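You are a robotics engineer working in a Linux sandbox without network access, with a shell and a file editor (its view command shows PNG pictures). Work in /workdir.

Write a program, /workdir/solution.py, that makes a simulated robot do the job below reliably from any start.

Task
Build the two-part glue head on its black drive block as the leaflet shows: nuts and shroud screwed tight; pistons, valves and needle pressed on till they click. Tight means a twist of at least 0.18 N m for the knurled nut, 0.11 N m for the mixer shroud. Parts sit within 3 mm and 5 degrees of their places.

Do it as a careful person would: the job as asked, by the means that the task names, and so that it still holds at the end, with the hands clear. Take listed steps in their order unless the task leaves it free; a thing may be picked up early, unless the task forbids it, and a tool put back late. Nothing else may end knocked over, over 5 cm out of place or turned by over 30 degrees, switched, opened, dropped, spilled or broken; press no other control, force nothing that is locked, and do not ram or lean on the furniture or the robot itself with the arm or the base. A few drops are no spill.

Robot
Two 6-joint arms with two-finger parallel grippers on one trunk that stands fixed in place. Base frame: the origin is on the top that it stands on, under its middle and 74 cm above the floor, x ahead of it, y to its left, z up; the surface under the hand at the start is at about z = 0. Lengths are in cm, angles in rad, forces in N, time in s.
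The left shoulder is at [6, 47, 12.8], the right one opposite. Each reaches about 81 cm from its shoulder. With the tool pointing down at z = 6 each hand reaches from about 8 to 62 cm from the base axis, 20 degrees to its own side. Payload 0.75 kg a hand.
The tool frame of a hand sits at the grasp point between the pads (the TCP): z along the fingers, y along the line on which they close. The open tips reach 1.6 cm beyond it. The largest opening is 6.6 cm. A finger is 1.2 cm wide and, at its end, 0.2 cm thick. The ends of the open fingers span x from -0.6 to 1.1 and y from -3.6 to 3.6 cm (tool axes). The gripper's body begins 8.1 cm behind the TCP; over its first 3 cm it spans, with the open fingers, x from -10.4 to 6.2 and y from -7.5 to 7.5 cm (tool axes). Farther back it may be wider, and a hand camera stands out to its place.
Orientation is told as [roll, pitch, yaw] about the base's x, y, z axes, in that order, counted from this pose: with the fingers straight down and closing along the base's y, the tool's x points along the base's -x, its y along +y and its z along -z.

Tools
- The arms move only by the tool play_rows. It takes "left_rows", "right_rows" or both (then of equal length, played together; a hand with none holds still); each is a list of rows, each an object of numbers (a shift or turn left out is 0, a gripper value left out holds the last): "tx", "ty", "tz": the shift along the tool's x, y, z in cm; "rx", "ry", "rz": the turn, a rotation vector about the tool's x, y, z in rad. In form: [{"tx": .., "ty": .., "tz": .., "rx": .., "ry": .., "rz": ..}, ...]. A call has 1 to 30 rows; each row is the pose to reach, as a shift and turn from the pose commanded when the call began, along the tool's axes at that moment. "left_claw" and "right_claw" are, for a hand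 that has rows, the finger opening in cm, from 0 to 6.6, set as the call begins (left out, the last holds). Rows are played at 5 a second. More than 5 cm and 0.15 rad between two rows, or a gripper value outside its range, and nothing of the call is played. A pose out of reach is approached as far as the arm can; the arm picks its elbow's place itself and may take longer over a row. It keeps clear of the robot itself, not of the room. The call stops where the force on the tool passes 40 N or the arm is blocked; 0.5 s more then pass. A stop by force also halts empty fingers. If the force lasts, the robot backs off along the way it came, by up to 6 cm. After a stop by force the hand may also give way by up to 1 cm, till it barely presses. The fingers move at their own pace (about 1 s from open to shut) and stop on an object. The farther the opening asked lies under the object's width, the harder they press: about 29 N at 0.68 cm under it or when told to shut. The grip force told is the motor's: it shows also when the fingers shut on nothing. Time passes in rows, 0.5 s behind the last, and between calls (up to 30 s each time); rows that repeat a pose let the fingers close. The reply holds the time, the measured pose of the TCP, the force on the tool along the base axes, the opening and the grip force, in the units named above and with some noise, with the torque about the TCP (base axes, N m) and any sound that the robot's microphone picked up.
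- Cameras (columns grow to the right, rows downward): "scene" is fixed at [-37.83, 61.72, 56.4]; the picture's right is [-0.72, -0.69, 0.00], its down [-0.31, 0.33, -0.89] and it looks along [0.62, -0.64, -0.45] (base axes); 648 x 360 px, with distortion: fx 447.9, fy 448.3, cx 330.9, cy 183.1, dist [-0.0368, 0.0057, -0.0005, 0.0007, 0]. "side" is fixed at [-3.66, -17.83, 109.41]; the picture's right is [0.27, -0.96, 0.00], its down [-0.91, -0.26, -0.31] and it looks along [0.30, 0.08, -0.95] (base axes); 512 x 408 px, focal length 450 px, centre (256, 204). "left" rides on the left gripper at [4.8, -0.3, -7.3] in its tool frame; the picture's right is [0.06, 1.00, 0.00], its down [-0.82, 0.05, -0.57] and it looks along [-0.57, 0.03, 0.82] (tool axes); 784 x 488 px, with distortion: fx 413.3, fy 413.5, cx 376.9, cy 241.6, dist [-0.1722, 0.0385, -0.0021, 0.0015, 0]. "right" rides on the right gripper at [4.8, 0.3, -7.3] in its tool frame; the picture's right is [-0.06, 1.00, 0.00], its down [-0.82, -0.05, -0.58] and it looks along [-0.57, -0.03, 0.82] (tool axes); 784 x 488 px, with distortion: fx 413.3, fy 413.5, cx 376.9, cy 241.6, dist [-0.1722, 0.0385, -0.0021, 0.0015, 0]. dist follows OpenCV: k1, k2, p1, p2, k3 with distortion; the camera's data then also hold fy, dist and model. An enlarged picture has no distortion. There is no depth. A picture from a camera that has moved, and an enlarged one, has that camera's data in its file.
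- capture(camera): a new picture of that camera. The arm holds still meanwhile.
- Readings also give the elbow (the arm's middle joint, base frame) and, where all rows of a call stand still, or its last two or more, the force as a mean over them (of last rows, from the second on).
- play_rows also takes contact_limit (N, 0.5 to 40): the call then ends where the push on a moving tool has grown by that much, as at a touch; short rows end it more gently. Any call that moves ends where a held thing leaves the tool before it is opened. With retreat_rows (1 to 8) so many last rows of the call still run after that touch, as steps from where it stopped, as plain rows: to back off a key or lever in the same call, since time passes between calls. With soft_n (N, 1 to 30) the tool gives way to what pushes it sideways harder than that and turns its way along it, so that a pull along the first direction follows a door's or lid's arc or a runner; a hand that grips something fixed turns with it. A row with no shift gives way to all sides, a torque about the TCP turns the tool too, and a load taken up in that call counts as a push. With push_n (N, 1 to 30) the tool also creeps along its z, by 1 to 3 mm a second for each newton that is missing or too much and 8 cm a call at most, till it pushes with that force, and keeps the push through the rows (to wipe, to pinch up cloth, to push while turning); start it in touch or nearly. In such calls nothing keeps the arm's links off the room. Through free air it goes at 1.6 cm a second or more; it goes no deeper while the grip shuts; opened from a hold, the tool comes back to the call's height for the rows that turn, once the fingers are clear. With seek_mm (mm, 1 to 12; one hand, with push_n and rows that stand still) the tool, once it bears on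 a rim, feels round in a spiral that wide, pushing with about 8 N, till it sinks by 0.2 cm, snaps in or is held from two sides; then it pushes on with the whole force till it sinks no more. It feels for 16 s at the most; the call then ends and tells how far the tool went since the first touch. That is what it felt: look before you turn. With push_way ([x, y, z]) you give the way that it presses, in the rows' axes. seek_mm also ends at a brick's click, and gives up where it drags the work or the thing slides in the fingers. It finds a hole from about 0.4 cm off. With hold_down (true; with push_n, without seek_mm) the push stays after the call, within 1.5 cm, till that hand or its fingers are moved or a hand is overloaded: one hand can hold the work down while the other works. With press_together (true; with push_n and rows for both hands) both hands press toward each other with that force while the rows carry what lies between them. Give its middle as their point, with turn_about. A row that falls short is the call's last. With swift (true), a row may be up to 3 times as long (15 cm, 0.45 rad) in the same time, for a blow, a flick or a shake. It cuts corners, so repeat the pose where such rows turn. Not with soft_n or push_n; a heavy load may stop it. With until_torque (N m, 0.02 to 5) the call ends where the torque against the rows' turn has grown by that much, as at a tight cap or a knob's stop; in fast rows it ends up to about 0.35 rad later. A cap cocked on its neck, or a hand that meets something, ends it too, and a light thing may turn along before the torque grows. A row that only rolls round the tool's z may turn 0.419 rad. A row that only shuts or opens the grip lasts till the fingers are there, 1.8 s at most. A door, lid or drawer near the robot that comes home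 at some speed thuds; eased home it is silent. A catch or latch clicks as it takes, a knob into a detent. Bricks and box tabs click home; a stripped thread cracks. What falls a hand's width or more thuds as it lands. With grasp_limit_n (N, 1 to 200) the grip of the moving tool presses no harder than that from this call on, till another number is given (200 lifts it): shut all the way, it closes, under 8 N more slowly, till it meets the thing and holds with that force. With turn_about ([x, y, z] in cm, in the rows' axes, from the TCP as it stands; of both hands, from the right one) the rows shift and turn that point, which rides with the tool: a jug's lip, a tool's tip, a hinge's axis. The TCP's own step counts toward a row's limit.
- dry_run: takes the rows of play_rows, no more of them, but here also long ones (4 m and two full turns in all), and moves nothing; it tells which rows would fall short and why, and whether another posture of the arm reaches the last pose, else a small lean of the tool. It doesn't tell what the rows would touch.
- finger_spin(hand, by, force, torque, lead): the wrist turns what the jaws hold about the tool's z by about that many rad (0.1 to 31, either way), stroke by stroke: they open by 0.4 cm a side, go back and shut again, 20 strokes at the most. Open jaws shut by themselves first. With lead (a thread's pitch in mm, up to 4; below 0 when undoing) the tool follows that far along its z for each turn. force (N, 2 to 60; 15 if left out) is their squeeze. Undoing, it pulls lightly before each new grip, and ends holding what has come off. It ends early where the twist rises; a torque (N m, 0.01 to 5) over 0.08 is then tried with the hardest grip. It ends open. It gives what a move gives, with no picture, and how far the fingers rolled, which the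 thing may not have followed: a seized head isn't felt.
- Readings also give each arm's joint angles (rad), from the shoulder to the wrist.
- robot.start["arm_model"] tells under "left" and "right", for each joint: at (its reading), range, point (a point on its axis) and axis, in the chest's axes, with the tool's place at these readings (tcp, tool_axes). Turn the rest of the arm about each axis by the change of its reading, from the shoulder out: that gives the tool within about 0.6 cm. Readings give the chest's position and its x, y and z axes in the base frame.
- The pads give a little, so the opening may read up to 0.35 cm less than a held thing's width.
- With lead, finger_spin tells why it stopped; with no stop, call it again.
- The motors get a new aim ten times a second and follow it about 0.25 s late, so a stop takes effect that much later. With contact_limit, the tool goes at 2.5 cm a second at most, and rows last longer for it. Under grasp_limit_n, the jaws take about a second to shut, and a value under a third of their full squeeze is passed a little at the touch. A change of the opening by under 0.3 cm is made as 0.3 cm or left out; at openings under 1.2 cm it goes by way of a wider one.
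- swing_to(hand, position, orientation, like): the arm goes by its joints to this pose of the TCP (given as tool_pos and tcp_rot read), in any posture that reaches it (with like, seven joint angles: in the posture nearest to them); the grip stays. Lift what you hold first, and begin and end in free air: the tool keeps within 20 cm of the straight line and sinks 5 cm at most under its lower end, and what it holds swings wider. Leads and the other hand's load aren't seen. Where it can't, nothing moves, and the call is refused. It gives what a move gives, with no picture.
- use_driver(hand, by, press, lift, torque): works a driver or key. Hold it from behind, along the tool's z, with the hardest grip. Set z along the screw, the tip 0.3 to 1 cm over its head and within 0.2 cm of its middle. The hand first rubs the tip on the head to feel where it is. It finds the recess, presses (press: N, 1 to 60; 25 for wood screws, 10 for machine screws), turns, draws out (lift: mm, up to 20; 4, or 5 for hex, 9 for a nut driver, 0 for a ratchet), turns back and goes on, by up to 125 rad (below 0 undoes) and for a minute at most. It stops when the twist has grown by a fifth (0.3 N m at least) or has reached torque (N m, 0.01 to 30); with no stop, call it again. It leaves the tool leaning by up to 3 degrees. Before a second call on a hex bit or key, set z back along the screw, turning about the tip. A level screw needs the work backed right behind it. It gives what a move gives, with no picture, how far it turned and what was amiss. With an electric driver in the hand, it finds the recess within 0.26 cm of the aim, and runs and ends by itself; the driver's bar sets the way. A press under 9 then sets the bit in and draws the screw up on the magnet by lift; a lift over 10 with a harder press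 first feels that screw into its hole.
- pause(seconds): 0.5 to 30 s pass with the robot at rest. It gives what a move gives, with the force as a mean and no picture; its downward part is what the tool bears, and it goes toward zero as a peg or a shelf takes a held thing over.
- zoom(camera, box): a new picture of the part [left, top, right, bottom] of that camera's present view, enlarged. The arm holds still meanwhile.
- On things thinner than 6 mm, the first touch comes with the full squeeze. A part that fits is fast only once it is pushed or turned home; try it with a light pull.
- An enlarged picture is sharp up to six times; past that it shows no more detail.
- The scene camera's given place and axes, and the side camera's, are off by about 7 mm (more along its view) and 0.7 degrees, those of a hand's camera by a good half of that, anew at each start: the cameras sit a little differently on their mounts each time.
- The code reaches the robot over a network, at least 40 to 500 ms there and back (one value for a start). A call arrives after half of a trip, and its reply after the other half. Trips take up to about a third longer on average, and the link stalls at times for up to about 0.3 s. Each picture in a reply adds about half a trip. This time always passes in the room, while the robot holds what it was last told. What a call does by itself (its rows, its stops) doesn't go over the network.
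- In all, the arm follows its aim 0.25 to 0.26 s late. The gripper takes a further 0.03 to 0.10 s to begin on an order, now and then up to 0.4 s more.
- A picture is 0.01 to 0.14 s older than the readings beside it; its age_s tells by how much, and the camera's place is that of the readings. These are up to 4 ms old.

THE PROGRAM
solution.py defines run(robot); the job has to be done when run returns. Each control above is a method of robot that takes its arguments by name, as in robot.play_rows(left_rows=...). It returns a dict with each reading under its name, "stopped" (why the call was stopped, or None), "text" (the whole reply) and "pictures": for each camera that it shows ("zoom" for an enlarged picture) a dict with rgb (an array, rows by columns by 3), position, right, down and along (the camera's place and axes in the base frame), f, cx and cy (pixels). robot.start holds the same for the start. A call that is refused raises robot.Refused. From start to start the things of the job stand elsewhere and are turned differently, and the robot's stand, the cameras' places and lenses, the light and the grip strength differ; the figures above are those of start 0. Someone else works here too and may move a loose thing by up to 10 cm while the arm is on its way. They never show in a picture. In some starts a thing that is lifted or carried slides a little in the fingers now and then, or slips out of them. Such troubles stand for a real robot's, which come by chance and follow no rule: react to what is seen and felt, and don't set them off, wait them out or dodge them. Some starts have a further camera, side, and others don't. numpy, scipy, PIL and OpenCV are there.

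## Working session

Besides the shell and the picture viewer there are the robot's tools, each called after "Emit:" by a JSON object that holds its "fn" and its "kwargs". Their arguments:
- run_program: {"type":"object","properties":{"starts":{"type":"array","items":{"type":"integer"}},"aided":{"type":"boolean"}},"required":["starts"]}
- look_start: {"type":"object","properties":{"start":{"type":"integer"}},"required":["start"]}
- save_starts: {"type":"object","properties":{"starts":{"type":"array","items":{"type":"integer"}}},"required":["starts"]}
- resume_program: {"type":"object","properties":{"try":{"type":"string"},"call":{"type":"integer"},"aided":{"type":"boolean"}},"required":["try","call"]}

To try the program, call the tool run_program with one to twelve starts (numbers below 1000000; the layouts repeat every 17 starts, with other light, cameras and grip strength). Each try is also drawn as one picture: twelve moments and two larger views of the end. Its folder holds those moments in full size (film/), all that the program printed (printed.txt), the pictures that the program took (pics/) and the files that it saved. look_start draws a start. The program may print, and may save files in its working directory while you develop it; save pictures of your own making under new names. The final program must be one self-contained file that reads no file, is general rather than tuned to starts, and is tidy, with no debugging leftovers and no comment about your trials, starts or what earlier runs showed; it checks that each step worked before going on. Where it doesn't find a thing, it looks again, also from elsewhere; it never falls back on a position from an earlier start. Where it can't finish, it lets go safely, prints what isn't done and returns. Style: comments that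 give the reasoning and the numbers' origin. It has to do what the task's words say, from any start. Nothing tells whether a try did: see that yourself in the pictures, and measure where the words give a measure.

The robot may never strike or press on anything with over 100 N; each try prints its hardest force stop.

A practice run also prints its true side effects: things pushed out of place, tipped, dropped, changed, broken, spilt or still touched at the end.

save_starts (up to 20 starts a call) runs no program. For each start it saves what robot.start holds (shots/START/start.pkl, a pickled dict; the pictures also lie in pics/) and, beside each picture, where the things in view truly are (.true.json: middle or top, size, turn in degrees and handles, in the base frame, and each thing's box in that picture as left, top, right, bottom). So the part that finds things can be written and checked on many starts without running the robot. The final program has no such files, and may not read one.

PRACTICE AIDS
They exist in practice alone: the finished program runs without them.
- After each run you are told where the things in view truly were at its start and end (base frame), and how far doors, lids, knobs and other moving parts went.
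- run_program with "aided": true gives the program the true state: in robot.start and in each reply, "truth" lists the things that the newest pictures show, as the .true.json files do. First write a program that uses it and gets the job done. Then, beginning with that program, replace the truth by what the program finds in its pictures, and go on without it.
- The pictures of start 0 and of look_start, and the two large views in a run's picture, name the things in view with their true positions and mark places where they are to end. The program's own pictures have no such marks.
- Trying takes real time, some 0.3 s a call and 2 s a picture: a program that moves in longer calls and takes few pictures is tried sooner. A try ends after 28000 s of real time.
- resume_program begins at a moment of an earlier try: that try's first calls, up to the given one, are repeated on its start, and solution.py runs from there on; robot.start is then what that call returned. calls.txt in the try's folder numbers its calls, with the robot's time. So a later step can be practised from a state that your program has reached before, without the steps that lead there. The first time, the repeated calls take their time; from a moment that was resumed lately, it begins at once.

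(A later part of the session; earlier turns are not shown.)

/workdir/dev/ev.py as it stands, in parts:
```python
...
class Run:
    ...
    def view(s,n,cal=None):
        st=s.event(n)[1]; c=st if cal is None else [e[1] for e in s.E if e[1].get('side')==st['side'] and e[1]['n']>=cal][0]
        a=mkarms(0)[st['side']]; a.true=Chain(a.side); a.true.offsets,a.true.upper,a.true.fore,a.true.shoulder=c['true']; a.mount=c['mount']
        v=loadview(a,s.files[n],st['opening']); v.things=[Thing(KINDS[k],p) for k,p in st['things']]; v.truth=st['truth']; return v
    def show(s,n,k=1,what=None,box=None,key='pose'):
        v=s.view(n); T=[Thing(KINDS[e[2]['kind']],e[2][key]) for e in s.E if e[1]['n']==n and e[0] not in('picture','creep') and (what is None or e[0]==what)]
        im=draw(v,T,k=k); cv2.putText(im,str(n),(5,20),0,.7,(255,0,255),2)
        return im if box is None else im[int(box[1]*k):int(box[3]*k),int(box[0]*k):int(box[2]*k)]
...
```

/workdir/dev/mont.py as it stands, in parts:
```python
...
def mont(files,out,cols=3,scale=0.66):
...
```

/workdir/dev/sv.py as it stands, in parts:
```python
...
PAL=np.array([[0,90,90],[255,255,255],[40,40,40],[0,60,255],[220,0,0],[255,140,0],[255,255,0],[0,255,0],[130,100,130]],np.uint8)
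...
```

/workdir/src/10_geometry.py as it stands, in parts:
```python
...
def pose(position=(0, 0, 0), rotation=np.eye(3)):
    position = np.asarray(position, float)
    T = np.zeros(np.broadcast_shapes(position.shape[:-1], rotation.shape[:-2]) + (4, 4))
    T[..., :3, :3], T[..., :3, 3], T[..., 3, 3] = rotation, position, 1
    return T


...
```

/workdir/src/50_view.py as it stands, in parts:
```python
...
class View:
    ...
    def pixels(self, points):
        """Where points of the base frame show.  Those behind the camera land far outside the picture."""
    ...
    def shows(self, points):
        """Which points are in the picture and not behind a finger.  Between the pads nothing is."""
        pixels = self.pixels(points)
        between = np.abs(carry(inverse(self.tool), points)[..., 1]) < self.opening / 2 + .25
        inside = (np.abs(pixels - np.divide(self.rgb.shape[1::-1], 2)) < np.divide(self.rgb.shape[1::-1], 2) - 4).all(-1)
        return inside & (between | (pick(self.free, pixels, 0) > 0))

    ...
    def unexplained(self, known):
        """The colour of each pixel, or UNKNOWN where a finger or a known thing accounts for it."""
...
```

Emit:
{"fn": "run_program", "kwargs": {"starts": [30,31,33,29,23,26,27,22,19,32,25,28], "aided": true}}

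```text
start 30: the program ran to its end; ended at 1196 s after 750 calls; force stops 1, the hardest at 43 N; side effects: none; picture: runs/031_start30/film.png
truly, at the start (base frame, cm): resin barrel middle [35.0, 8.5, 2.5], turned -143.0 degrees; hardener barrel middle [26.3, -18.5, 2.5], turned -72.0 degrees; manifold middle [29.3, 36.3, 3.0], turned 86.0 degrees; mixer tube middle [14.3, -16.2, 3.4], turned -161.0 degrees; large piston middle [44.7, 20.9, 0.9], turned -40.0 degrees; small piston middle [7.9, -28.5, 0.9], turned 98.0 degrees; knurled nut middle [8.3, 20.6, 1.1], turned 169.0 degrees; check valve middle [22.5, 8.2, 0.7], turned 43.0 degrees; knurled nut middle [34.8, -6.2, 1.1], turned 26.0 degrees; check valve middle [9.2, -14.9, 0.7], turned -68.0 degrees; mixer shroud middle [19.4, -36.3, 1.4], turned -85.0 degrees; dosing needle middle [39.4, -0.7, 0.6], turned 95.0 degrees; peg board middle [35.0, -24.5, 0.9], turned -90.0 degrees; leaflet middle [56.2, -8.7, 13.3], turned -96.0 degrees
truly, at the end (base frame, cm): resin barrel middle [24.5, -1.0, 5.9], turned -176.0 degrees; hardener barrel middle [24.5, -5.1, 5.9], turned -64.0 degrees; manifold middle [24.5, -3.0, 10.9], turned -90.0 degrees; mixer tube middle [24.5, -3.0, 16.4], turned -104.0 degrees; large piston middle [24.5, -0.9, 5.5], turned -85.0 degrees; small piston middle [24.5, -5.1, 5.5], turned 133.0 degrees; knurled nut middle [24.5, 3.4, 11.5], turned 154.0 degrees; check valve middle [24.5, -0.1, 10.7], turned -82.0 degrees; knurled nut middle [24.5, -9.4, 11.5], turned 14.0 degrees; check valve middle [24.5, -5.9, 10.7], turned 106.0 degrees; mixer shroud middle [24.5, -3.0, 15.0], turned -39.0 degrees; dosing needle middle [24.5, -3.0, 20.3], turned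 -1.0 degrees; peg board middle [35.0, -24.5, 0.9], turned -90.0 degrees; push fitting middle [57.1, -45.3, 1.8], turned -94.0 degrees; push fitting middle [57.1, -50.3, 1.8], turned -89.0 degrees; push fitting middle [57.1, -55.4, 1.8], turned -92.0 degrees
done 12 calls 750 cpu 81 253:it did not go home|268:it did not go in|513:it did not click|529:it did not click|574:it is not where it was

start 31: the program ran to its end; ended at 1004 s after 571 calls; force stops 0; side effects: none; picture: runs/031_start31/film.png
truly, at the start (base frame, cm): resin barrel middle [1.4, 13.4, 2.5], turned 157.0 degrees; hardener barrel middle [0.6, -20.3, 2.5], turned 143.0 degrees; manifold middle [23.8, 0.1, 3.0], turned 133.0 degrees; mixer tube middle [28.9, -14.0, 3.4], turned -21.0 degrees; large piston middle [9.3, 27.9, 0.9], turned -46.0 degrees; small piston middle [5.2, 5.8, 0.9], turned -114.0 degrees; knurled nut middle [19.9, 18.4, 1.1], turned 147.0 degrees; check valve middle [2.8, -30.9, 0.7], turned 124.0 degrees; knurled nut middle [40.5, -37.4, 1.1], turned 87.0 degrees; check valve middle [32.3, -31.3, 0.7], turned -84.0 degrees; mixer shroud middle [20.8, -17.6, 1.4], turned -77.0 degrees; dosing needle middle [6.0, -7.0, 0.6], turned -30.0 degrees; leaflet middle [45.4, 2.6, 13.3], turned -98.0 degrees; peg board middle [25.0, -29.5, 0.9], turned -90.0 degrees; parts box middle [51.7, 33.3, 2.3], turned -87.0 degrees
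truly, at the end (base frame, cm): resin barrel middle [14.5, -5.9, 5.9], turned 146.0 degrees; hardener barrel middle [14.5, -10.1, 5.9], turned 72.0 degrees; manifold middle [14.5, -8.0, 10.9], turned -90.0 degrees; mixer tube middle [14.5, -8.0, 16.4], turned -55.0 degrees; large piston middle [14.5, -5.9, 5.5], turned -11.0 degrees; small piston middle [14.5, -10.1, 5.5], turned -125.0 degrees; knurled nut middle [14.5, -1.6, 11.5], turned -177.0 degrees; check valve middle [14.5, -5.2, 10.7], turned 80.0 degrees; knurled nut middle [14.5, -14.4, 11.5], turned -31.0 degrees; check valve middle [14.5, -11.0, 10.7], turned 22.0 degrees; mixer shroud middle [14.5, -8.0, 15.0], turned 1.0 degrees; dosing needle middle [14.5, -8.0, 20.3], turned 23.0 degrees; peg board middle [25.0, -29.5, 0.9], turned -90.0 degrees; push fitting middle [47.1, -50.3, 1.8], turned -94.0 degrees; push fitting middle [47.1, -55.3, 1.8], turned -89.0 degrees; parts box middle [52.1, 44.8, 2.3], turned -90.0 degrees
done 12 calls 571 cpu 63 415:the hand met something

start 33: the program ran to its end; ended at 615 s after 350 calls; force stops 0; side effects: none; picture: runs/031_start33/film.png
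truly, at the start (base frame, cm): resin barrel middle [39.1, -10.0, 2.5], turned 65.0 degrees; hardener barrel middle [16.3, -31.6, 2.5], turned 179.0 degrees; manifold middle [3.6, 24.2, 3.0], turned -79.0 degrees; mixer tube middle [15.0, -21.3, 3.4], turned -110.0 degrees; large piston middle [6.5, -8.2, 0.9], turned -104.0 degrees; small piston middle [21.5, -38.0, 0.9], turned -94.0 degrees; knurled nut middle [30.9, 27.7, 1.1], turned 118.0 degrees; check valve middle [34.2, -2.5, 0.7], turned 32.0 degrees; knurled nut middle [28.1, -38.7, 1.1], turned -95.0 degrees; check valve middle [32.8, -11.5, 0.7], turned -156.0 degrees; mixer shroud middle [46.6, -26.5, 1.4], turned 8.0 degrees; dosing needle middle [36.7, -18.2, 0.8], turned -78.0 degrees; peg board middle [32.8, -22.9, 0.9], turned -90.0 degrees; leaflet middle [54.9, -1.1, 13.3], turned -85.0 degrees
truly, at the end (base frame, cm): resin barrel middle [24.5, -0.9, 5.9], turned 82.0 degrees; hardener barrel middle [24.5, -5.1, 5.9], turned 155.0 degrees; manifold middle [24.5, -3.0, 10.9], turned -90.0 degrees; mixer tube middle [15.0, -21.3, 3.4], turned -110.0 degrees; large piston middle [24.5, -0.9, 5.5], turned -81.0 degrees; small piston middle [24.5, -5.1, 5.5], turned -59.0 degrees; knurled nut middle [24.5, 3.4, 11.5], turned 77.0 degrees; check valve middle [34.2, -2.5, 0.7], turned 32.0 degrees; knurled nut middle [26.4, -35.5, 1.1], turned 146.0 degrees; check valve middle [32.8, -11.5, 0.7], turned -156.0 degrees; mixer shroud middle [46.6, -26.5, 1.4], turned 8.0 degrees; dosing needle middle [36.7, -18.2, 0.8], turned -78.0 degrees; peg board middle [32.8, -22.9, 0.9], turned -90.0 degrees; push fitting middle [57.1, -45.3, 1.8], turned -94.0 degrees; push fitting middle [57.1, -50.3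, 1.8], turned -89.0 degrees; push fitting middle [57.1, -55.4, 1.8], turned -92.0 degrees
Stopped: knurled nut: it is not where it was.
Not done: knurled nut, check valve, check valve, mixer tube, mixer shroud, dosing needle
done 6 calls 350 cpu 55 187:it is not where it was|312:the hand was stopped on its |313:it slipped out of the finger|317:it is not where it was|321:it is not where it was|325:it is not where it was|329:it is not where it was|333:it is not where it was|337:it is not where it was|341:it is not where it was|345:it is not where it was|349:it is not where it was

start 29: the program ran to its end; ended at 991 s after 571 calls; force stops 0; side effects: none; picture: runs/031_start29/film.png
truly, at the start (base frame, cm): resin barrel middle [33.2, 22.5, 2.5], turned -103.0 degrees; hardener barrel middle [0.1, -22.1, 2.5], turned 147.0 degrees; manifold middle [24.5, 27.6, 3.0], turned -98.0 degrees; mixer tube middle [35.5, 5.6, 3.4], turned 52.0 degrees; large piston middle [35.4, 15.2, 0.9], turned 18.0 degrees; small piston middle [10.5, -8.8, 0.9], turned -90.0 degrees; knurled nut middle [14.9, 17.5, 1.1], turned 117.0 degrees; check valve middle [31.7, -6.2, 0.7], turned -122.0 degrees; knurled nut middle [7.6, -13.3, 1.1], turned -65.0 degrees; check valve middle [11.8, -22.9, 0.7], turned -151.0 degrees; mixer shroud middle [22.1, -35.3, 1.4], turned -85.0 degrees; dosing needle middle [16.3, -15.3, 0.6], turned -31.0 degrees; leaflet middle [50.0, 14.3, 13.3], turned -89.0 degrees; peg board middle [30.0, -19.5, 0.9], turned -90.0 degrees; parts box middle [56.7, 43.3, 2.3], turned -87.0 degrees
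truly, at the end (base frame, cm): resin barrel middle [19.5, 4.1, 5.9], turned -121.0 degrees; hardener barrel middle [19.5, -0.1, 5.9], turned 83.0 degrees; manifold middle [19.5, 2.0, 10.9], turned -90.0 degrees; mixer tube middle [19.5, 2.0, 16.4], turned 75.0 degrees; large piston middle [19.5, 4.1, 5.5], turned 3.0 degrees; small piston middle [19.5, -0.1, 5.5], turned -73.0 degrees; knurled nut middle [19.5, 8.4, 11.5], turned 51.0 degrees; check valve middle [19.5, 4.9, 10.7], turned -86.0 degrees; knurled nut middle [19.5, -4.4, 11.5], turned -73.0 degrees; check valve middle [19.5, -0.9, 10.7], turned 95.0 degrees; mixer shroud middle [19.5, 2.0, 15.0], turned -41.0 degrees; dosing needle middle [19.5, 2.0, 20.3], turned -44.0 degrees; push fitting middle [52.1, -40.3, 1.8], turned -94.0 degrees; push fitting middle [52.1, -45.3, 1.8], turned -89.0 degrees; push fitting middle [52.1, -50.4, 1.8], turned -92.0 degrees; spare fitting bin middle [54.0, -45.0, 3.5], turned -88.0 degrees
done 12 calls 571 cpu 48 465:it is not where it was

start 23: the program ran to its end; ended at 1106 s after 548 calls; force stops 0; side effects: none; picture: runs/031_start23/film.png
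truly, at the start (base frame, cm): resin barrel middle [15.7, 25.1, 2.5], turned -27.0 degrees; hardener barrel middle [37.7, -26.2, 2.5], turned 15.0 degrees; manifold middle [31.9, 20.5, 3.0], turned -111.0 degrees; mixer tube middle [32.2, 1.2, 3.4], turned -9.0 degrees; large piston middle [11.5, 17.3, 0.9], turned -115.0 degrees; small piston middle [8.8, -2.2, 0.9], turned 152.0 degrees; knurled nut middle [15.0, 7.9, 1.1], turned 82.0 degrees; check valve middle [27.9, -12.3, 0.7], turned -141.0 degrees; knurled nut middle [26.7, -44.5, 1.1], turned 102.0 degrees; check valve middle [35.9, -7.5, 0.7], turned -40.0 degrees; mixer shroud middle [33.8, -17.3, 1.4], turned 93.0 degrees; dosing needle middle [27.4, 3.8, 0.6], turned -154.0 degrees; leaflet middle [53.0, -4.9, 13.3], turned -90.0 degrees; peg board middle [30.0, -29.5, 0.9], turned -90.0 degrees; parts box middle [56.7, 33.4, 2.3], turned -87.0 degrees; parts box middle [57.1, 44.8, 2.3], turned -90.0 degrees
truly, at the end (base frame, cm): resin barrel middle [19.5, -5.9, 5.9], turned 125.0 degrees; hardener barrel middle [19.5, -10.1, 5.9], turned 51.0 degrees; manifold middle [19.5, -8.0, 10.9], turned -90.0 degrees; mixer tube middle [19.5, -8.0, 16.4], turned 2.0 degrees; large piston middle [19.5, -5.9, 5.5], turned 4.0 degrees; small piston middle [19.5, -10.1, 5.5], turned -162.0 degrees; knurled nut middle [19.5, -1.6, 11.5], turned 18.0 degrees; check valve middle [19.5, -10.9, 10.7], turned 47.0 degrees; knurled nut middle [19.5, -14.4, 11.5], turned 144.0 degrees; check valve middle [19.5, -5.1, 10.7], turned -29.0 degrees; mixer shroud middle [19.5, -8.0, 15.0], turned -49.0 degrees; dosing needle middle [19.5, -8.0, 20.3], turned 35.0 degrees; peg board middle [30.0, -29.5, 0.9], turned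 -90.0 degrees; push fitting middle [52.1, -50.3, 1.8], turned -94.0 degrees; push fitting middle [52.1, -55.3, 1.8], turned -89.0 degrees; push fitting middle [55.8, -49.8, 1.8], turned -85.0 degrees
done 12 calls 548 cpu 57 174:it is not where it was

start 26: the program ran to its end; ended at 951 s after 581 calls; force stops 0; side effects: none; picture: runs/031_start26/film.png
truly, at the start (base frame, cm): resin barrel middle [4.5, 24.7, 2.5], turned -27.0 degrees; hardener barrel middle [29.7, 0.7, 2.5], turned 169.0 degrees; manifold middle [31.3, 11.9, 3.0], turned 73.0 degrees; mixer tube middle [16.3, -26.8, 3.4], turned 67.0 degrees; large piston middle [18.6, 25.9, 0.9], turned -33.0 degrees; small piston middle [11.5, -7.6, 0.9], turned -11.0 degrees; knurled nut middle [24.9, 24.3, 1.1], turned -56.0 degrees; check valve middle [14.9, -19.2, 0.7], turned 30.0 degrees; knurled nut middle [23.3, -18.8, 1.1], turned 132.0 degrees; check valve middle [2.0, -27.2, 0.7], turned -143.0 degrees; mixer shroud middle [22.5, -9.4, 1.7], turned -20.0 degrees; dosing needle middle [23.0, -23.3, 0.6], turned 155.0 degrees; peg board middle [30.0, -19.5, 0.9], turned -90.0 degrees; leaflet middle [50.2, -6.1, 13.3], turned -94.0 degrees; push fitting middle [52.1, -40.3, 1.8], turned -94.0 degrees; push fitting middle [55.8, -39.8, 1.8], turned -85.0 degrees
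truly, at the end (base frame, cm): resin barrel middle [19.5, 4.1, 5.9], turned -93.0 degrees; hardener barrel middle [19.5, -0.1, 5.9], turned 158.0 degrees; manifold middle [19.5, 2.0, 10.9], turned -90.0 degrees; mixer tube middle [19.5, 2.0, 16.4], turned -27.0 degrees; large piston middle [19.5, 4.1, 5.5], turned -33.0 degrees; small piston middle [19.5, -0.1, 5.5], turned 62.0 degrees; knurled nut middle [19.5, 8.4, 11.5], turned -102.0 degrees; check valve middle [19.5, 4.9, 10.7], turned -115.0 degrees; knurled nut middle [19.5, -4.4, 11.5], turned 122.0 degrees; check valve middle [19.5, -0.9, 10.7], turned 70.0 degrees; mixer shroud middle [19.5, 2.0, 15.0], turned -6.0 degrees; dosing needle middle [19.5, 2.0, 20.3], turned -29.0 degrees; push fitting middle [52.1, -40.3, 1.8], turned -94.0 degrees; push fitting middle [52.1, -45.3, 1.8], turned -89.0 degrees; push fitting middle [52.1, -50.4, 1.8], turned -92.0 degrees; spare fitting bin middle [54.0, -45.0, 3.5], turned -88.0 degrees
done 12 calls 581 cpu 54 448:it did not go home|464:it did not go home

start 27: the program ran to its end; ended at 1006 s after 560 calls; force stops 0; side effects: none; picture: runs/031_start27/film.png
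truly, at the start (base frame, cm): resin barrel middle [33.8, 16.4, 2.5], turned -102.0 degrees; hardener barrel middle [38.9, 0.7, 2.5], turned -47.0 degrees; manifold middle [27.2, 38.7, 3.0], turned 29.0 degrees; mixer tube middle [24.6, -5.2, 3.4], turned -172.0 degrees; large piston middle [22.6, 29.0, 0.9], turned -36.0 degrees; small piston middle [9.4, 0.1, 0.9], turned 145.0 degrees; knurled nut middle [6.7, 31.7, 1.1], turned 18.0 degrees; check valve middle [19.7, -13.3, 0.7], turned 169.0 degrees; knurled nut middle [14.3, -28.0, 1.1], turned 56.0 degrees; check valve middle [38.8, 7.4, 0.7], turned -124.0 degrees; mixer shroud middle [43.1, -17.1, 1.4], turned -107.0 degrees; dosing needle middle [26.1, -18.3, 0.6], turned -105.0 degrees; leaflet middle [55.3, 17.2, 13.3], turned -95.0 degrees; push fitting middle [57.1, -45.4, 1.8], turned -92.0 degrees; push fitting middle [57.1, -40.3, 1.8], turned -89.0 degrees; push fitting middle [57.1, -35.3, 1.8], turned -94.0 degrees
truly, at the end (base frame, cm): resin barrel middle [24.5, 9.1, 5.9], turned -126.0 degrees; hardener barrel middle [24.5, 4.9, 5.9], turned 171.0 degrees; manifold middle [24.5, 7.0, 10.9], turned -90.0 degrees; mixer tube middle [24.5, 7.0, 16.4], turned 56.0 degrees; large piston middle [24.5, 9.1, 5.5], turned -47.0 degrees; small piston middle [24.5, 4.9, 5.5], turned 36.0 degrees; knurled nut middle [24.5, 13.4, 11.5], turned -29.0 degrees; check valve middle [24.5, 4.1, 10.7], turned -100.0 degrees; knurled nut middle [24.5, 0.6, 11.5], turned -15.0 degrees; check valve middle [24.5, 9.9, 10.7], turned -61.0 degrees; mixer shroud middle [24.5, 7.0, 15.0], turned 21.0 degrees; dosing needle middle [24.5, 7.0, 20.3], turned -47.0 degrees; push fitting middle [57.1, -40.3, 1.8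], turned -89.0 degrees; push fitting middle [57.1, -45.4, 1.8], turned -92.0 degrees; push fitting middle [57.1, -35.3, 1.8], turned -94.0 degrees; peg board middle [35.0, -14.5, 0.9], turned -90.0 degrees
done 12 calls 560 cpu 72 469:it slipped out of the finger|512:the fingers did not get roun

start 22: the program ran to its end; ended at 1002 s after 547 calls; force stops 0; side effects: none; picture: runs/031_start22/film.png
truly, at the start (base frame, cm): resin barrel middle [5.9, 21.3, 2.5], turned 38.0 degrees; hardener barrel middle [12.2, -18.4, 2.5], turned 14.0 degrees; manifold middle [26.8, 34.4, 3.0], turned -75.0 degrees; mixer tube middle [34.5, 27.4, 3.4], turned 147.0 degrees; large piston middle [15.5, 8.2, 0.9], turned -49.0 degrees; small piston middle [33.5, -7.2, 0.9], turned -23.0 degrees; knurled nut middle [32.7, 21.8, 1.1], turned 138.0 degrees; check valve middle [13.5, 1.0, 0.7], turned -47.0 degrees; knurled nut middle [33.2, -19.4, 1.1], turned -28.0 degrees; check valve middle [18.2, -5.7, 0.7], turned 118.0 degrees; mixer shroud middle [30.9, -28.2, 1.4], turned 23.0 degrees; dosing needle middle [35.1, 10.5, 0.6], turned 42.0 degrees; parts box middle [61.7, 48.4, 2.3], turned -87.0 degrees; parts box middle [62.1, 59.8, 2.3], turned -90.0 degrees; push fitting middle [57.1, -45.4, 1.8], turned -92.0 degrees; push fitting middle [57.1, -40.3, 1.8], turned -89.0 degrees
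truly, at the end (base frame, cm): resin barrel middle [24.5, 9.1, 5.9], turned -12.0 degrees; hardener barrel middle [24.5, 4.9, 5.9], turned -81.0 degrees; manifold middle [24.5, 7.0, 10.9], turned -90.0 degrees; mixer tube middle [24.5, 7.1, 16.4], turned 124.0 degrees; large piston middle [24.5, 9.1, 5.5], turned -97.0 degrees; small piston middle [24.5, 4.9, 5.5], turned -13.0 degrees; knurled nut middle [24.5, 13.4, 11.5], turned 95.0 degrees; check valve middle [24.5, 9.9, 10.7], turned 59.0 degrees; knurled nut middle [24.5, 0.6, 11.5], turned -28.0 degrees; check valve middle [24.5, 4.1, 10.7], turned 91.0 degrees; mixer shroud middle [24.5, 7.0, 15.0], turned -21.0 degrees; dosing needle middle [24.5, 7.1, 20.3], turned 32.0 degrees; peg board middle [26.2, -17.1, 0.9], turned -92.0 degrees; push fitting middle [57.1, -40.3, 1.8], turned -89.0 degrees; push fitting middle [57.1, -45.4, 1.8], turned -92.0 degrees; push fitting middle [57.1, -35.3, 1.8], turned -94.0 degrees
done 12 calls 547 cpu 51 344:it is not where it was

start 19: the program ran to its end; ended at 879 s after 466 calls; force stops 0; side effects: none; picture: runs/031_start19/film.png
truly, at the start (base frame, cm): resin barrel middle [22.4, 39.5, 2.5], turned -178.0 degrees; hardener barrel middle [23.4, -16.4, 2.5], turned 121.0 degrees; manifold middle [29.1, 19.8, 3.0], turned -92.0 degrees; mixer tube middle [13.0, -18.7, 3.4], turned -12.0 degrees; large piston middle [12.3, 36.8, 0.9], turned -11.0 degrees; small piston middle [14.4, 23.5, 0.9], turned -82.0 degrees; knurled nut middle [0.4, 26.7, 1.1], turned 15.0 degrees; check valve middle [23.3, -24.5, 0.7], turned 109.0 degrees; knurled nut middle [6.0, -31.6, 1.1], turned 118.0 degrees; check valve middle [13.6,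 8.4, 0.7], turned -157.0 degrees; mixer shroud middle [26.7, 0.4, 1.4], turned 71.0 degrees; dosing needle middle [33.0, -2.0, 0.6], turned -102.0 degrees; parts box middle [56.7, 43.4, 2.3], turned -87.0 degrees; push fitting middle [52.1, -45.3, 1.8], turned -89.0 degrees; push fitting middle [52.1, -50.4, 1.8], turned -92.0 degrees; parts box middle [57.1, 54.8, 2.3], turned -90.0 degrees
truly, at the end (base frame, cm): resin barrel middle [22.4, 39.5, 2.5], turned -178.0 degrees; hardener barrel middle [23.4, -16.4, 2.5], turned 121.0 degrees; manifold middle [29.1, 19.8, 3.0], turned -92.0 degrees; mixer tube middle [13.0, -18.7, 3.4], turned -12.0 degrees; large piston middle [20.3, 2.6, 4.8], turned 28.0 degrees; small piston middle [14.4, 23.5, 0.9], turned -82.0 degrees; knurled nut middle [0.4, 26.7, 1.1], turned 15.0 degrees; check valve middle [23.3, -24.5, 0.7], turned 109.0 degrees; knurled nut middle [6.0, -31.6, 1.1], turned 118.0 degrees; check valve middle [20.4, 30.0, 0.8], turned -90.0 degrees; mixer shroud middle [26.7, 0.4, 1.4], turned 71.0 degrees; dosing needle middle [33.0, -2.0, 0.6], turned -102.0 degrees; parts box middle [56.7, 43.4, 2.3], turned -87.0 degrees; parts box middle [57.1, 54.8, 2.3], turned -90.0 degrees; push fitting middle [52.1, -40.3, 1.8], turned -94.0 degrees; push fitting middle [52.1, -45.3, 1.8], turned -89.0 degrees
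Stopped: large piston: the large piston is lost.
Not done: large piston, small piston, resin barrel, hardener barrel, manifold, knurled nut, knurled nut, check valve, check valve, mixer tube, mixer shroud, dosing needle
done 0 calls 466 cpu 167 135:it is not on its seat|180:the large piston is lost|187:it is not where it was|232:the large piston is lost|276:the large piston is lost|321:the large piston is lost|328:it is not where it was|371:the large piston is lost|418:the large piston is lost|465:the large piston is lost

start 32: the program ran to its end; ended at 1021 s after 616 calls; force stops 0; side effects: none; picture: runs/031_start32/film.png
truly, at the start (base frame, cm): resin barrel middle [31.5, 15.0, 2.5], turned -67.0 degrees; hardener barrel middle [35.9, -6.5, 2.5], turned 169.0 degrees; manifold middle [15.2, 6.6, 3.0], turned -97.0 degrees; mixer tube middle [41.6, -17.1, 3.4], turned 142.0 degrees; large piston middle [35.2, 20.4, 0.9], turned -178.0 degrees; small piston middle [37.8, 5.6, 0.9], turned -81.0 degrees; knurled nut middle [11.4, 27.7, 1.1], turned 133.0 degrees; check valve middle [18.2, -6.1, 0.7], turned 45.0 degrees; knurled nut middle [27.4, -17.5, 1.1], turned -42.0 degrees; check valve middle [36.9, -11.7, 0.7], turned -106.0 degrees; mixer shroud middle [26.5, -27.1, 1.4], turned 34.0 degrees; dosing needle middle [20.1, -16.3, 0.6], turned 137.0 degrees; peg board middle [35.0, -24.5, 0.9], turned -90.0 degrees; leaflet middle [53.4, 7.7, 13.3], turned -85.0 degrees; parts box middle [61.7, 38.3, 2.3], turned -87.0 degrees
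truly, at the end (base frame, cm): resin barrel middle [24.5, -0.9, 5.9], turned -88.0 degrees; hardener barrel middle [24.5, -5.1, 5.9], turned 170.0 degrees; manifold middle [24.5, -3.0, 10.9], turned -90.0 degrees; mixer tube middle [24.5, -3.0, 16.4], turned 166.0 degrees; large piston middle [24.5, -0.9, 5.5], turned 149.0 degrees; small piston middle [24.5, -5.1, 5.5], turned -106.0 degrees; knurled nut middle [24.5, 3.4, 11.5], turned 109.0 degrees; check valve middle [24.5, -0.1, 10.7], turned 71.0 degrees; knurled nut middle [24.5, -9.4, 11.5], turned -65.0 degrees; check valve middle [24.5, -5.9, 10.7], turned 89.0 degrees; mixer shroud middle [24.5, -3.0, 15.0], turned -61.0 degrees; dosing needle middle [24.5, -3.0, 20.3], turned -15.0 degrees; peg board middle [35.0, -24.5, 0.9], turned -90.0 degrees; push fitting middle [57.1, -45.3, 1.8], turned -94.0 degrees; push fitting middle [57.1, -50.3, 1.8], turned -89.0 degrees; push fitting middle [57.1, -55.4, 1.8], turned -92.0 degrees
done 12 calls 616 cpu 79 236:it slipped out of the finger|246:it slipped out of the finger

start 25: the program ran to its end; ended at 1063 s after 599 calls; force stops 0; side effects: none; picture: runs/031_start25/film.png
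truly, at the start (base frame, cm): resin barrel middle [8.0, 22.5, 2.5], turned 108.0 degrees; hardener barrel middle [41.8, -33.3, 2.5], turned -11.0 degrees; manifold middle [29.3, 12.9, 3.0], turned -76.0 degrees; mixer tube middle [27.0, -37.4, 3.4], turned -107.0 degrees; large piston middle [20.2, 31.1, 0.9], turned 106.0 degrees; small piston middle [23.2, -17.7, 0.9], turned -170.0 degrees; knurled nut middle [3.9, 7.4, 1.1], turned 32.0 degrees; check valve middle [39.1, 12.0, 0.7], turned -170.0 degrees; knurled nut middle [14.9, -6.1, 1.1], turned -142.0 degrees; check valve middle [39.2, -2.3, 0.7], turned -111.0 degrees; mixer shroud middle [40.0, 3.0, 1.4], turned -165.0 degrees; dosing needle middle [5.8, -8.1, 0.6], turned 16.0 degrees; leaflet middle [56.8, 4.0, 13.3], turned -86.0 degrees; peg board middle [35.0, -24.5, 0.9], turned -90.0 degrees
truly, at the end (base frame, cm): resin barrel middle [24.5, -0.9, 5.9], turned -157.0 degrees; hardener barrel middle [24.5, -5.1, 5.9], turned 32.0 degrees; manifold middle [24.5, -3.0, 10.9], turned -90.0 degrees; mixer tube middle [24.5, -3.0, 16.4], turned -63.0 degrees; large piston middle [24.5, -0.9, 5.5], turned 83.0 degrees; small piston middle [24.5, -5.1, 5.5], turned -148.0 degrees; knurled nut middle [24.5, 3.4, 11.5], turned -12.0 degrees; check valve middle [24.5, -0.1, 10.7], turned -75.0 degrees; knurled nut middle [24.5, -9.4, 11.5], turned -143.0 degrees; check valve middle [24.5, -5.9, 10.7], turned 66.0 degrees; mixer shroud middle [24.5, -3.0, 15.0], turned 42.0 degrees; dosing needle middle [24.5, -3.0, 20.3], turned 132.0 degrees; peg board middle [35.0, -24.5, 0.9], turned -90.0 degrees; push fitting middle [57.1, -45.3, 1.8], turned -94.0 degrees; push fitting middle [57.1, -50.3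, 1.8], turned -89.0 degrees; push fitting middle [57.1, -55.4, 1.8], turned -92.0 degrees
done 12 calls 599 cpu 84 298:the hand was stopped on its |299:it slipped out of the finger|312:it slipped out of the finger|417:it did not go in|571:it is not where it was

start 28: the program ran to its end; ended at 181 s after 95 calls; force stops 0; side effects: none; picture: runs/031_start28/film.png
truly, at the start (base frame, cm): resin barrel middle [28.1, 11.3, 2.5], turned -82.0 degrees; hardener barrel middle [29.6, -35.8, 2.5], turned -70.0 degrees; manifold middle [17.4, 29.8, 3.0], turned 147.0 degrees; mixer tube middle [36.3, -16.2, 4.2], turned 81.0 degrees; large piston middle [11.8, 19.8, 0.9], turned 21.0 degrees; small piston middle [32.2, 6.5, 0.9], turned 9.0 degrees; knurled nut middle [9.8, -8.2, 1.1], turned 39.0 degrees; check valve middle [12.8, 8.5, 0.7], turned -34.0 degrees; knurled nut middle [18.9, -45.4, 1.1], turned 92.0 degrees; check valve middle [21.6, -20.0, 0.7], turned -89.0 degrees; mixer shroud middle [23.0, -16.6, 1.4], turned -97.0 degrees; dosing needle middle [14.7, -25.6, 0.6], turned 32.0 degrees; push fitting middle [52.1, -45.3, 1.8], turned -94.0 degrees; push fitting middle [55.8, -44.8, 1.8], turned -85.0 degrees; push fitting middle [52.1, -50.3, 1.8], turned -89.0 degrees; leaflet middle [50.3, -8.9, 13.3], turned -91.0 degrees
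truly, at the end (base frame, cm): resin barrel middle [28.1, 11.3, 2.5], turned -82.0 degrees; hardener barrel middle [29.6, -35.8, 2.5], turned -70.0 degrees; manifold middle [17.4, 29.8, 3.0], turned 147.0 degrees; mixer tube middle [36.3, -16.2, 4.2], turned 81.0 degrees; large piston middle [11.8, 19.8, 0.9], turned 21.0 degrees; small piston middle [32.2, 6.5, 0.9], turned 9.0 degrees; knurled nut middle [9.8, -8.2, 1.1], turned 39.0 degrees; check valve middle [12.8, 8.5, 0.7], turned -34.0 degrees; knurled nut middle [18.9, -45.4, 1.1], turned 92.0 degrees; check valve middle [21.6, -20.0, 0.7], turned -89.0 degrees; mixer shroud middle [23.0, -16.6, 1.4], turned -97.0 degrees; dosing needle middle [14.7, -25.6, 0.6], turned 32.0 degrees; push fitting middle [52.1, -45.3, 1.8], turned -94.0 degrees; push fitting middle [52.1, -50.3, 1.8], turned -89.0 degrees; spare fitting bin middle [54.0, -50.0, 3.5], turned -88.0 degrees; push fitting middle [52.1, -55.4, 1.8], turned -92.0 degrees
Stopped: the check valve was not found.
Not done: large piston, small piston, resin barrel, hardener barrel, manifold, knurled nut, knurled nut, check valve, check valve, mixer tube, mixer shroud, dosing needle
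done 0 calls 95 cpu 46
```

```bash
cd /workdir; awk '$1>=303 && $1<=326' runs/031_start33/log.txt | sed 's/  */ /g' | cut -c1-170; echo; awk '$1>=108 && $1<=145 || $1>=181 && $1<=188' runs/031_start19/log.txt | sed 's/  */ /g'| cut -c1-150; echo; grep -v " cal " runs/031_start28/log.txt | sed 's/  */ /g'| cut -c1-130 | head -24
```

```text
303 DONE knurled nut 525.9
303 PLAN knurled nut [ 28.06 -38.51 1.03] right lean 0 cost 1.1 (0.5 0.6) seat
306 before q 0.68 a 43 [ 0.02 0.01 -0.03] [ 0. 0. -0.] err [-0.01 0.13 -0.1 ] tilt 0/0 
310 gripped 2.5 [-0.05 -0.04 0.08] B 1
312 ! stopped in row 1 (right hand): the held thing left the tool; the commanded pose is now the measured one
312 TROUBLE Trouble('the hand was stopped on its way')
313 TROUBLE Lost('it slipped out of the fingers')
313 find knurled nut 
315 find knurled nut [ 26.4 -35.38] z1.0 c0.84 q0.77 s1.19; [ 26.39 -35.25] z-1.0 c0.82 q0.63 s0.96
315 PLAN knurled nut [ 26.4 -35.38 1.02] right lean 0 cost 1.4 (0.6 0.8) seat
317 before q 0.29 a 43 [ 0.05 0.12 -0. ] [-0. 0. 0.] err [ 0.07 0.18 -0.08] tilt 0/180 
317 TROUBLE Lost('it is not where it was')
317 find knurled nut 
319 find knurled nut [ 26.14 -35.29] z1.0 c0.84 q0.55 s0.98; [ 26.54 -34.97] z0.5 c0.84 q0.42 s0.84
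319 PLAN knurled nut [ 26.14 -35.29 1.02] right lean 0 cost 1.8 (1.0 0.8) seat
321 before q 0.30 a 43 [0.31 0.02 0.01] [-0. 0. 0.] err [ 0.06 0.17 -0.07] tilt 0/180 
321 TROUBLE Lost('it is not where it was')
321 find knurled nut 
323 find knurled nut [ 26.13 -35.32] z1.0 c0.79 q0.56 s0.95; [ 26.54 -35.63] z0.5 c0.84 q0.43 s0.85
323 PLAN knurled nut [ 26.13 -35.32 1.02] right lean 0 cost 2.3 (0.9 1.4) seat
325 before q 0.26 a 42 [-0.16 -0.16 -0.01] [-0. -0. -0.] err [-0.41 -0.05 -0.09] tilt 0/180 
325 TROUBLE Lost('it is not where it was')
325 find knurled nut 

108 before q 0.66 a 41 [ 0.02 -0.04 -0.01] [ 0. 0. -0.] err [ 0.01 -0.2 -0.1 ] tilt 0/0 
113 gripped 2.58 [ 0.04 0.05 -0.03] B 3
116 in hand q 0.48 a 46 [-0.06 0.02 0.18] [ 0.4 -2.4 0.3] err [-0.15 -0. -0.31] tilt 3/12 
116 anchor q 0.60 a 182 [-0.14 0.06 0. ] [0.1 0.2 0.1] 
125 entry [-0.08 0.02 1.2 ] [0.9 0.4] B 0 2.58 
126 entry [0.01 0.06 0.81] [1.3 0.4] B -0 2.58 
127 down [-0.01 -0.02 0.81] [-0.1 -0.1] B -3 2.58 
128 shove [ 0.09 -0.1 0.73] [-0.1 -0.3] B 12 2.58 
129 press 9 [ 0.15 -0.16 0.66] [-0.3 -0.3] B 14 2.58 
130 press 12 [ 0.18 -0.17 0.63] [-0.7 -0.5] B 18 2.58 
135 seated q 0.27 a 70 [ 0.05 -0.07 0.62] [-1.7 0.8 0. ] err [-0.73 1.46 1.63] tilt 2/90 c 0.48
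135 TROUBLE Lost('it is not on its seat')
139 seated q 0.21 a 71 [ 0.15 0.04 -0. ] [-0.3 1.5 0. ] err [-0.61 1.55 1.01] tilt 2/90 c 0.29
139 find large piston 
141 find large piston 
143 find large piston 
145 find large piston 
185 seated q 0.32 a 93 [ 0.03 -0.09 0.99] [ 1.6 0.3 -0. ] err [-0.76 1.39 2. ] tilt 2/90 c 0.71
185 PLAN large piston [19.06 4.19 6.8 ] left lean 0 cost 1.8 (0.8 1.0) seat
187 before q 0.25 a 75 [-0.03 -0.29 -0.01] [ 0. 0. -0.] err [-0.82 1.22 2. ] tilt 0/90 
187 TROUBLE Lost('it is not where it was')

3 first q 0.64 a 209
30 first q 0.63 a 214
54 recal 19 [1.42 2.14 7.27]
54 find leaflet [49.88 -9.11] z0.8 c0.87 q0.84 s1.28; [49.92 -7.46] z0.8 c0.77 q0.75 s1.14
54 find peg board [ 34.58 -14.64] z1.0 c0.69 q0.66 s1.01; [ 34.58 -14.64] z1.0 c0.69 q0.66 s1.01
54 find manifold [17.03 29.5 ] z1.0 c0.80 q0.64 s1.48; [17.03 29.5 ] z1.0 c0.70 q0.61 s0.96
54 find resin barrel [27.73 11.06] z1.0 c0.82 q0.56 s0.97; [ 46.54 -41.74] z1.0 c0.81 q0.25 s0.66
54 find hardener barrel [ 29.32 -35.91] z1.0 c0.74 q0.65 s1.02; [ 29.44 -35.04] z1.0 c0.70 q0.23 s0.58
54 find knurled nut [ 9.55 -8.4 ] z1.0 c0.82 q0.77 s1.18; [ 18.67 -45.42] z1.0 c0.86 q0.66 s1.09
56 find knurled nut [ 9.52 -8.4 ] z1.0 c0.83 q0.77 s1.18; [ 18.67 -45.42] z1.0 c0.86 q0.66 s1.09
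58 find knurled nut [ 9.52 -8.4 ] z1.0 c0.83 q0.77 s1.18; [ 18.69 -45.46] z1.0 c0.76 q0.67 s1.05
58 find knurled nut [ 18.69 -45.46] z1.0 c0.76 q0.67 s1.05; [ 18.93 -45.87] z0.5 c0.75 q0.42 s0.79
58 recal 102 [0.67 1.55 8.21]
58 find check valve [12.44 8.25] z0.1 c0.50 q0.56 s0.81; [12.43 8.25] z0.1 c0.47 q0.56 s0.79
61 find check valve [12.42 8.25] z0.1 c0.51 q0.59 s0.85; [12.31 8.15] z0.0 c0.64 q0.47 s0.79
61 find check valve [12.42 8.26] z0.1 c0.00 q0.60 s0.60; [12.41 9.5 ] z0.1 c0.30 q0.21 s0.36
63 find check valve [12.42 8.26] z0.1 c0.00 q0.62 s0.62; [12.39 9.49] z0.1 c0.31 q0.21 s0.37
65 find check valve [12.42 8.27] z0.1 c0.00 q0.63 s0.63; [12.43 8.27] z0.1 c0.00 q0.62 s0.62
67 find check valve [12.43 8.28] z0.1 c0.00 q0.65 s0.65; [12.41 8.26] z0.1 c0.00 q0.63 s0.63
69 find check valve [12.41 8.26] z0.1 c0.00 q0.63 s0.63; [12.41 8.27] z0.1 c0.00 q0.62 s0.62
71 find check valve [12.41 8.26] z0.1 c0.00 q0.63 s0.63; [12.41 8.27] z0.1 c0.00 q0.62 s0.62
73 find check valve [12.41 8.27] z0.1 c0.00 q0.59 s0.59; [12.39 8.28] z0.1 c0.00 q0.56 s0.56
76 find check valve [12.41 8.27] z0.1 c0.00 q0.59 s0.59; [12.39 8.28] z0.1 c0.00 q0.56 s0.56
79 find check valve [12.41 8.27] z0.1 c0.00 q0.59 s0.59; [12.39 8.28] z0.1 c0.00 q0.56 s0.56
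```

```bash
cd /workdir/dev && grep "PLAN" ../runs/031_start19/log.txt | head -2; OMP_NUM_THREADS=1 python3 -c "
from ev import *
r=Run('031_start19'); ims=[r.show(116,2,'in hand',(250,60,530,340)),r.show(135,2,'seated',(250,60,530,340)),r.show(139,2,'seated',(250,100,530,380))]
r=Run('031_start28')
for n in (54,67):
    v=r.view(n); ims+=[v.raw,PAL[v.unexplained(v.things)]]
mont(ims[:3],'/tmp/a.png',3,.9); mont(ims[3:],'/tmp/b.png',2,.9)
"
```

```text
89 PLAN check valve [13.19  8.62  0.55] left lean 69 * cost 18.8 (2.0 1.1) ('lay', array([19.1, 30. ]))
106 PLAN large piston [12.15 36.79  0.81] left lean 35  cost 3.2 (1.3 0.8) seat
```

View /tmp/a.png

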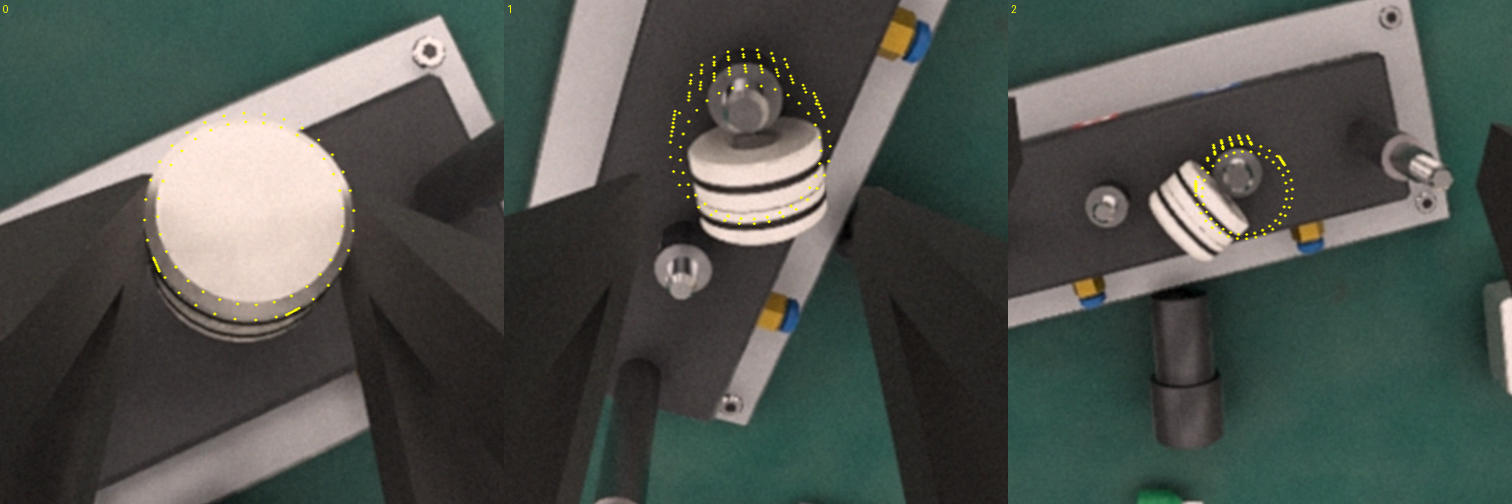

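View /tmp/b.png

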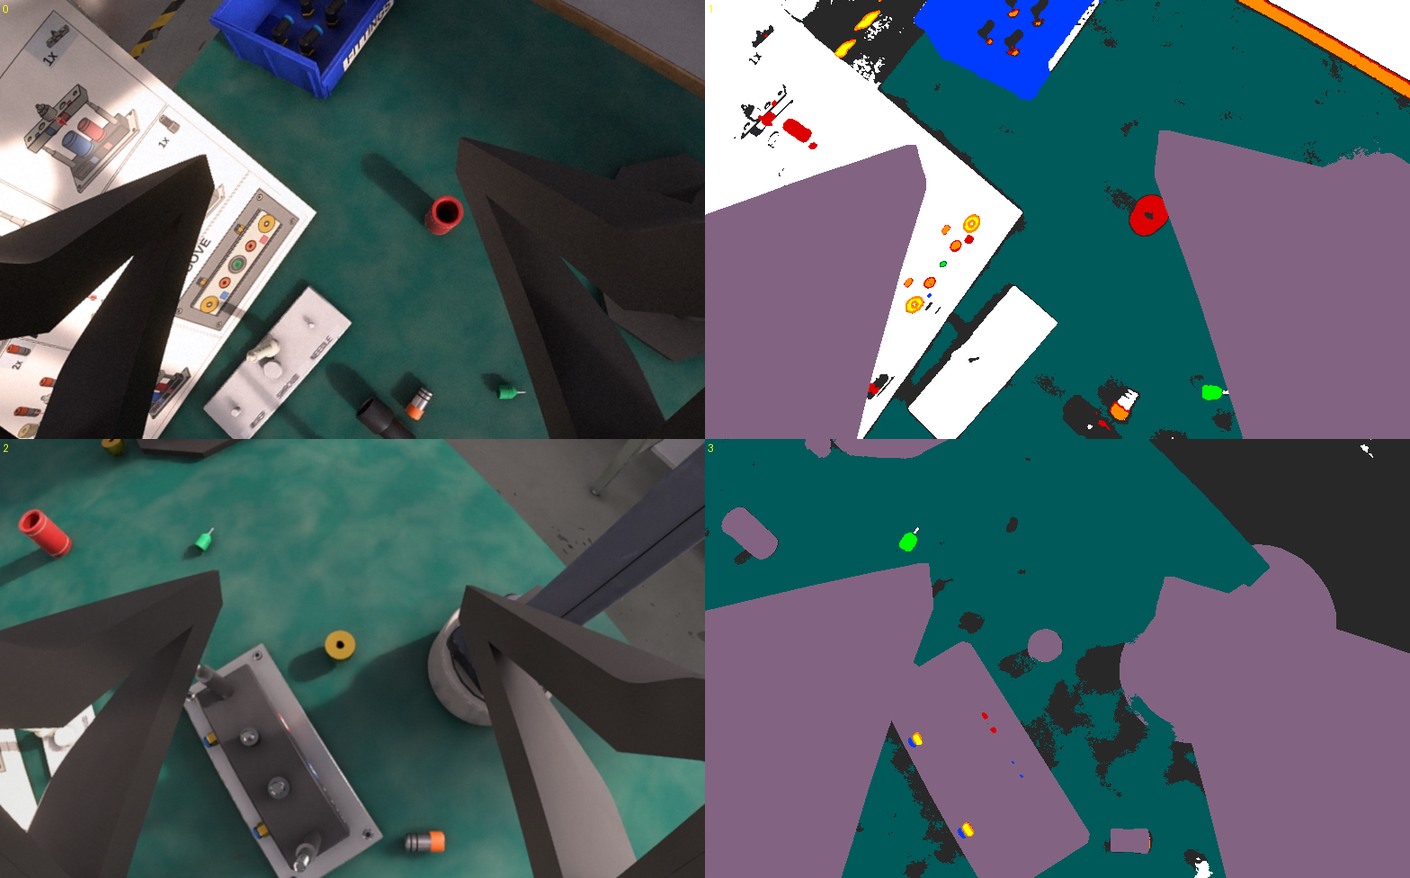

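```bash
cd /workdir/dev && cat > crops.py <<'E'
"""crops.py RUN kind x y : crops and colour classes of a place in the survey views"""
from ft import *
r=Run(sys.argv[1]); pics=[e[1] for e in r.E if e[0]=='picture']; P=np.array([float(x) for x in sys.argv[2:5]]); ims=[]
for st in pics[:int(sys.argv[5]) if len(sys.argv)>5 else 45]:
    v=r.view(st['n'],cal=[p['n'] for p in pics if p['side']==st['side']][-1])
    if v.pose[2,3]>28 and v.shows(P[None])[0] and len(ims)<12:
        p=v.pixels(P[None])[0].astype(int); c=lambda im: cv2.resize(cv2.copyMakeBorder(im,40,40,40,40,0)[p[1]:p[1]+80,p[0]:p[0]+80],None,fx=1.5,fy=1.5,interpolation=0)
        ims.append(np.vstack([c(v.raw),c(PAL[v.unexplained([])])]))
mont(ims,'/tmp/a.png',12,1.)
E
OMP_NUM_THREADS=1 python3 crops.py 031_start28 21.3 -20.1 .7
```

```text
(no output)
```

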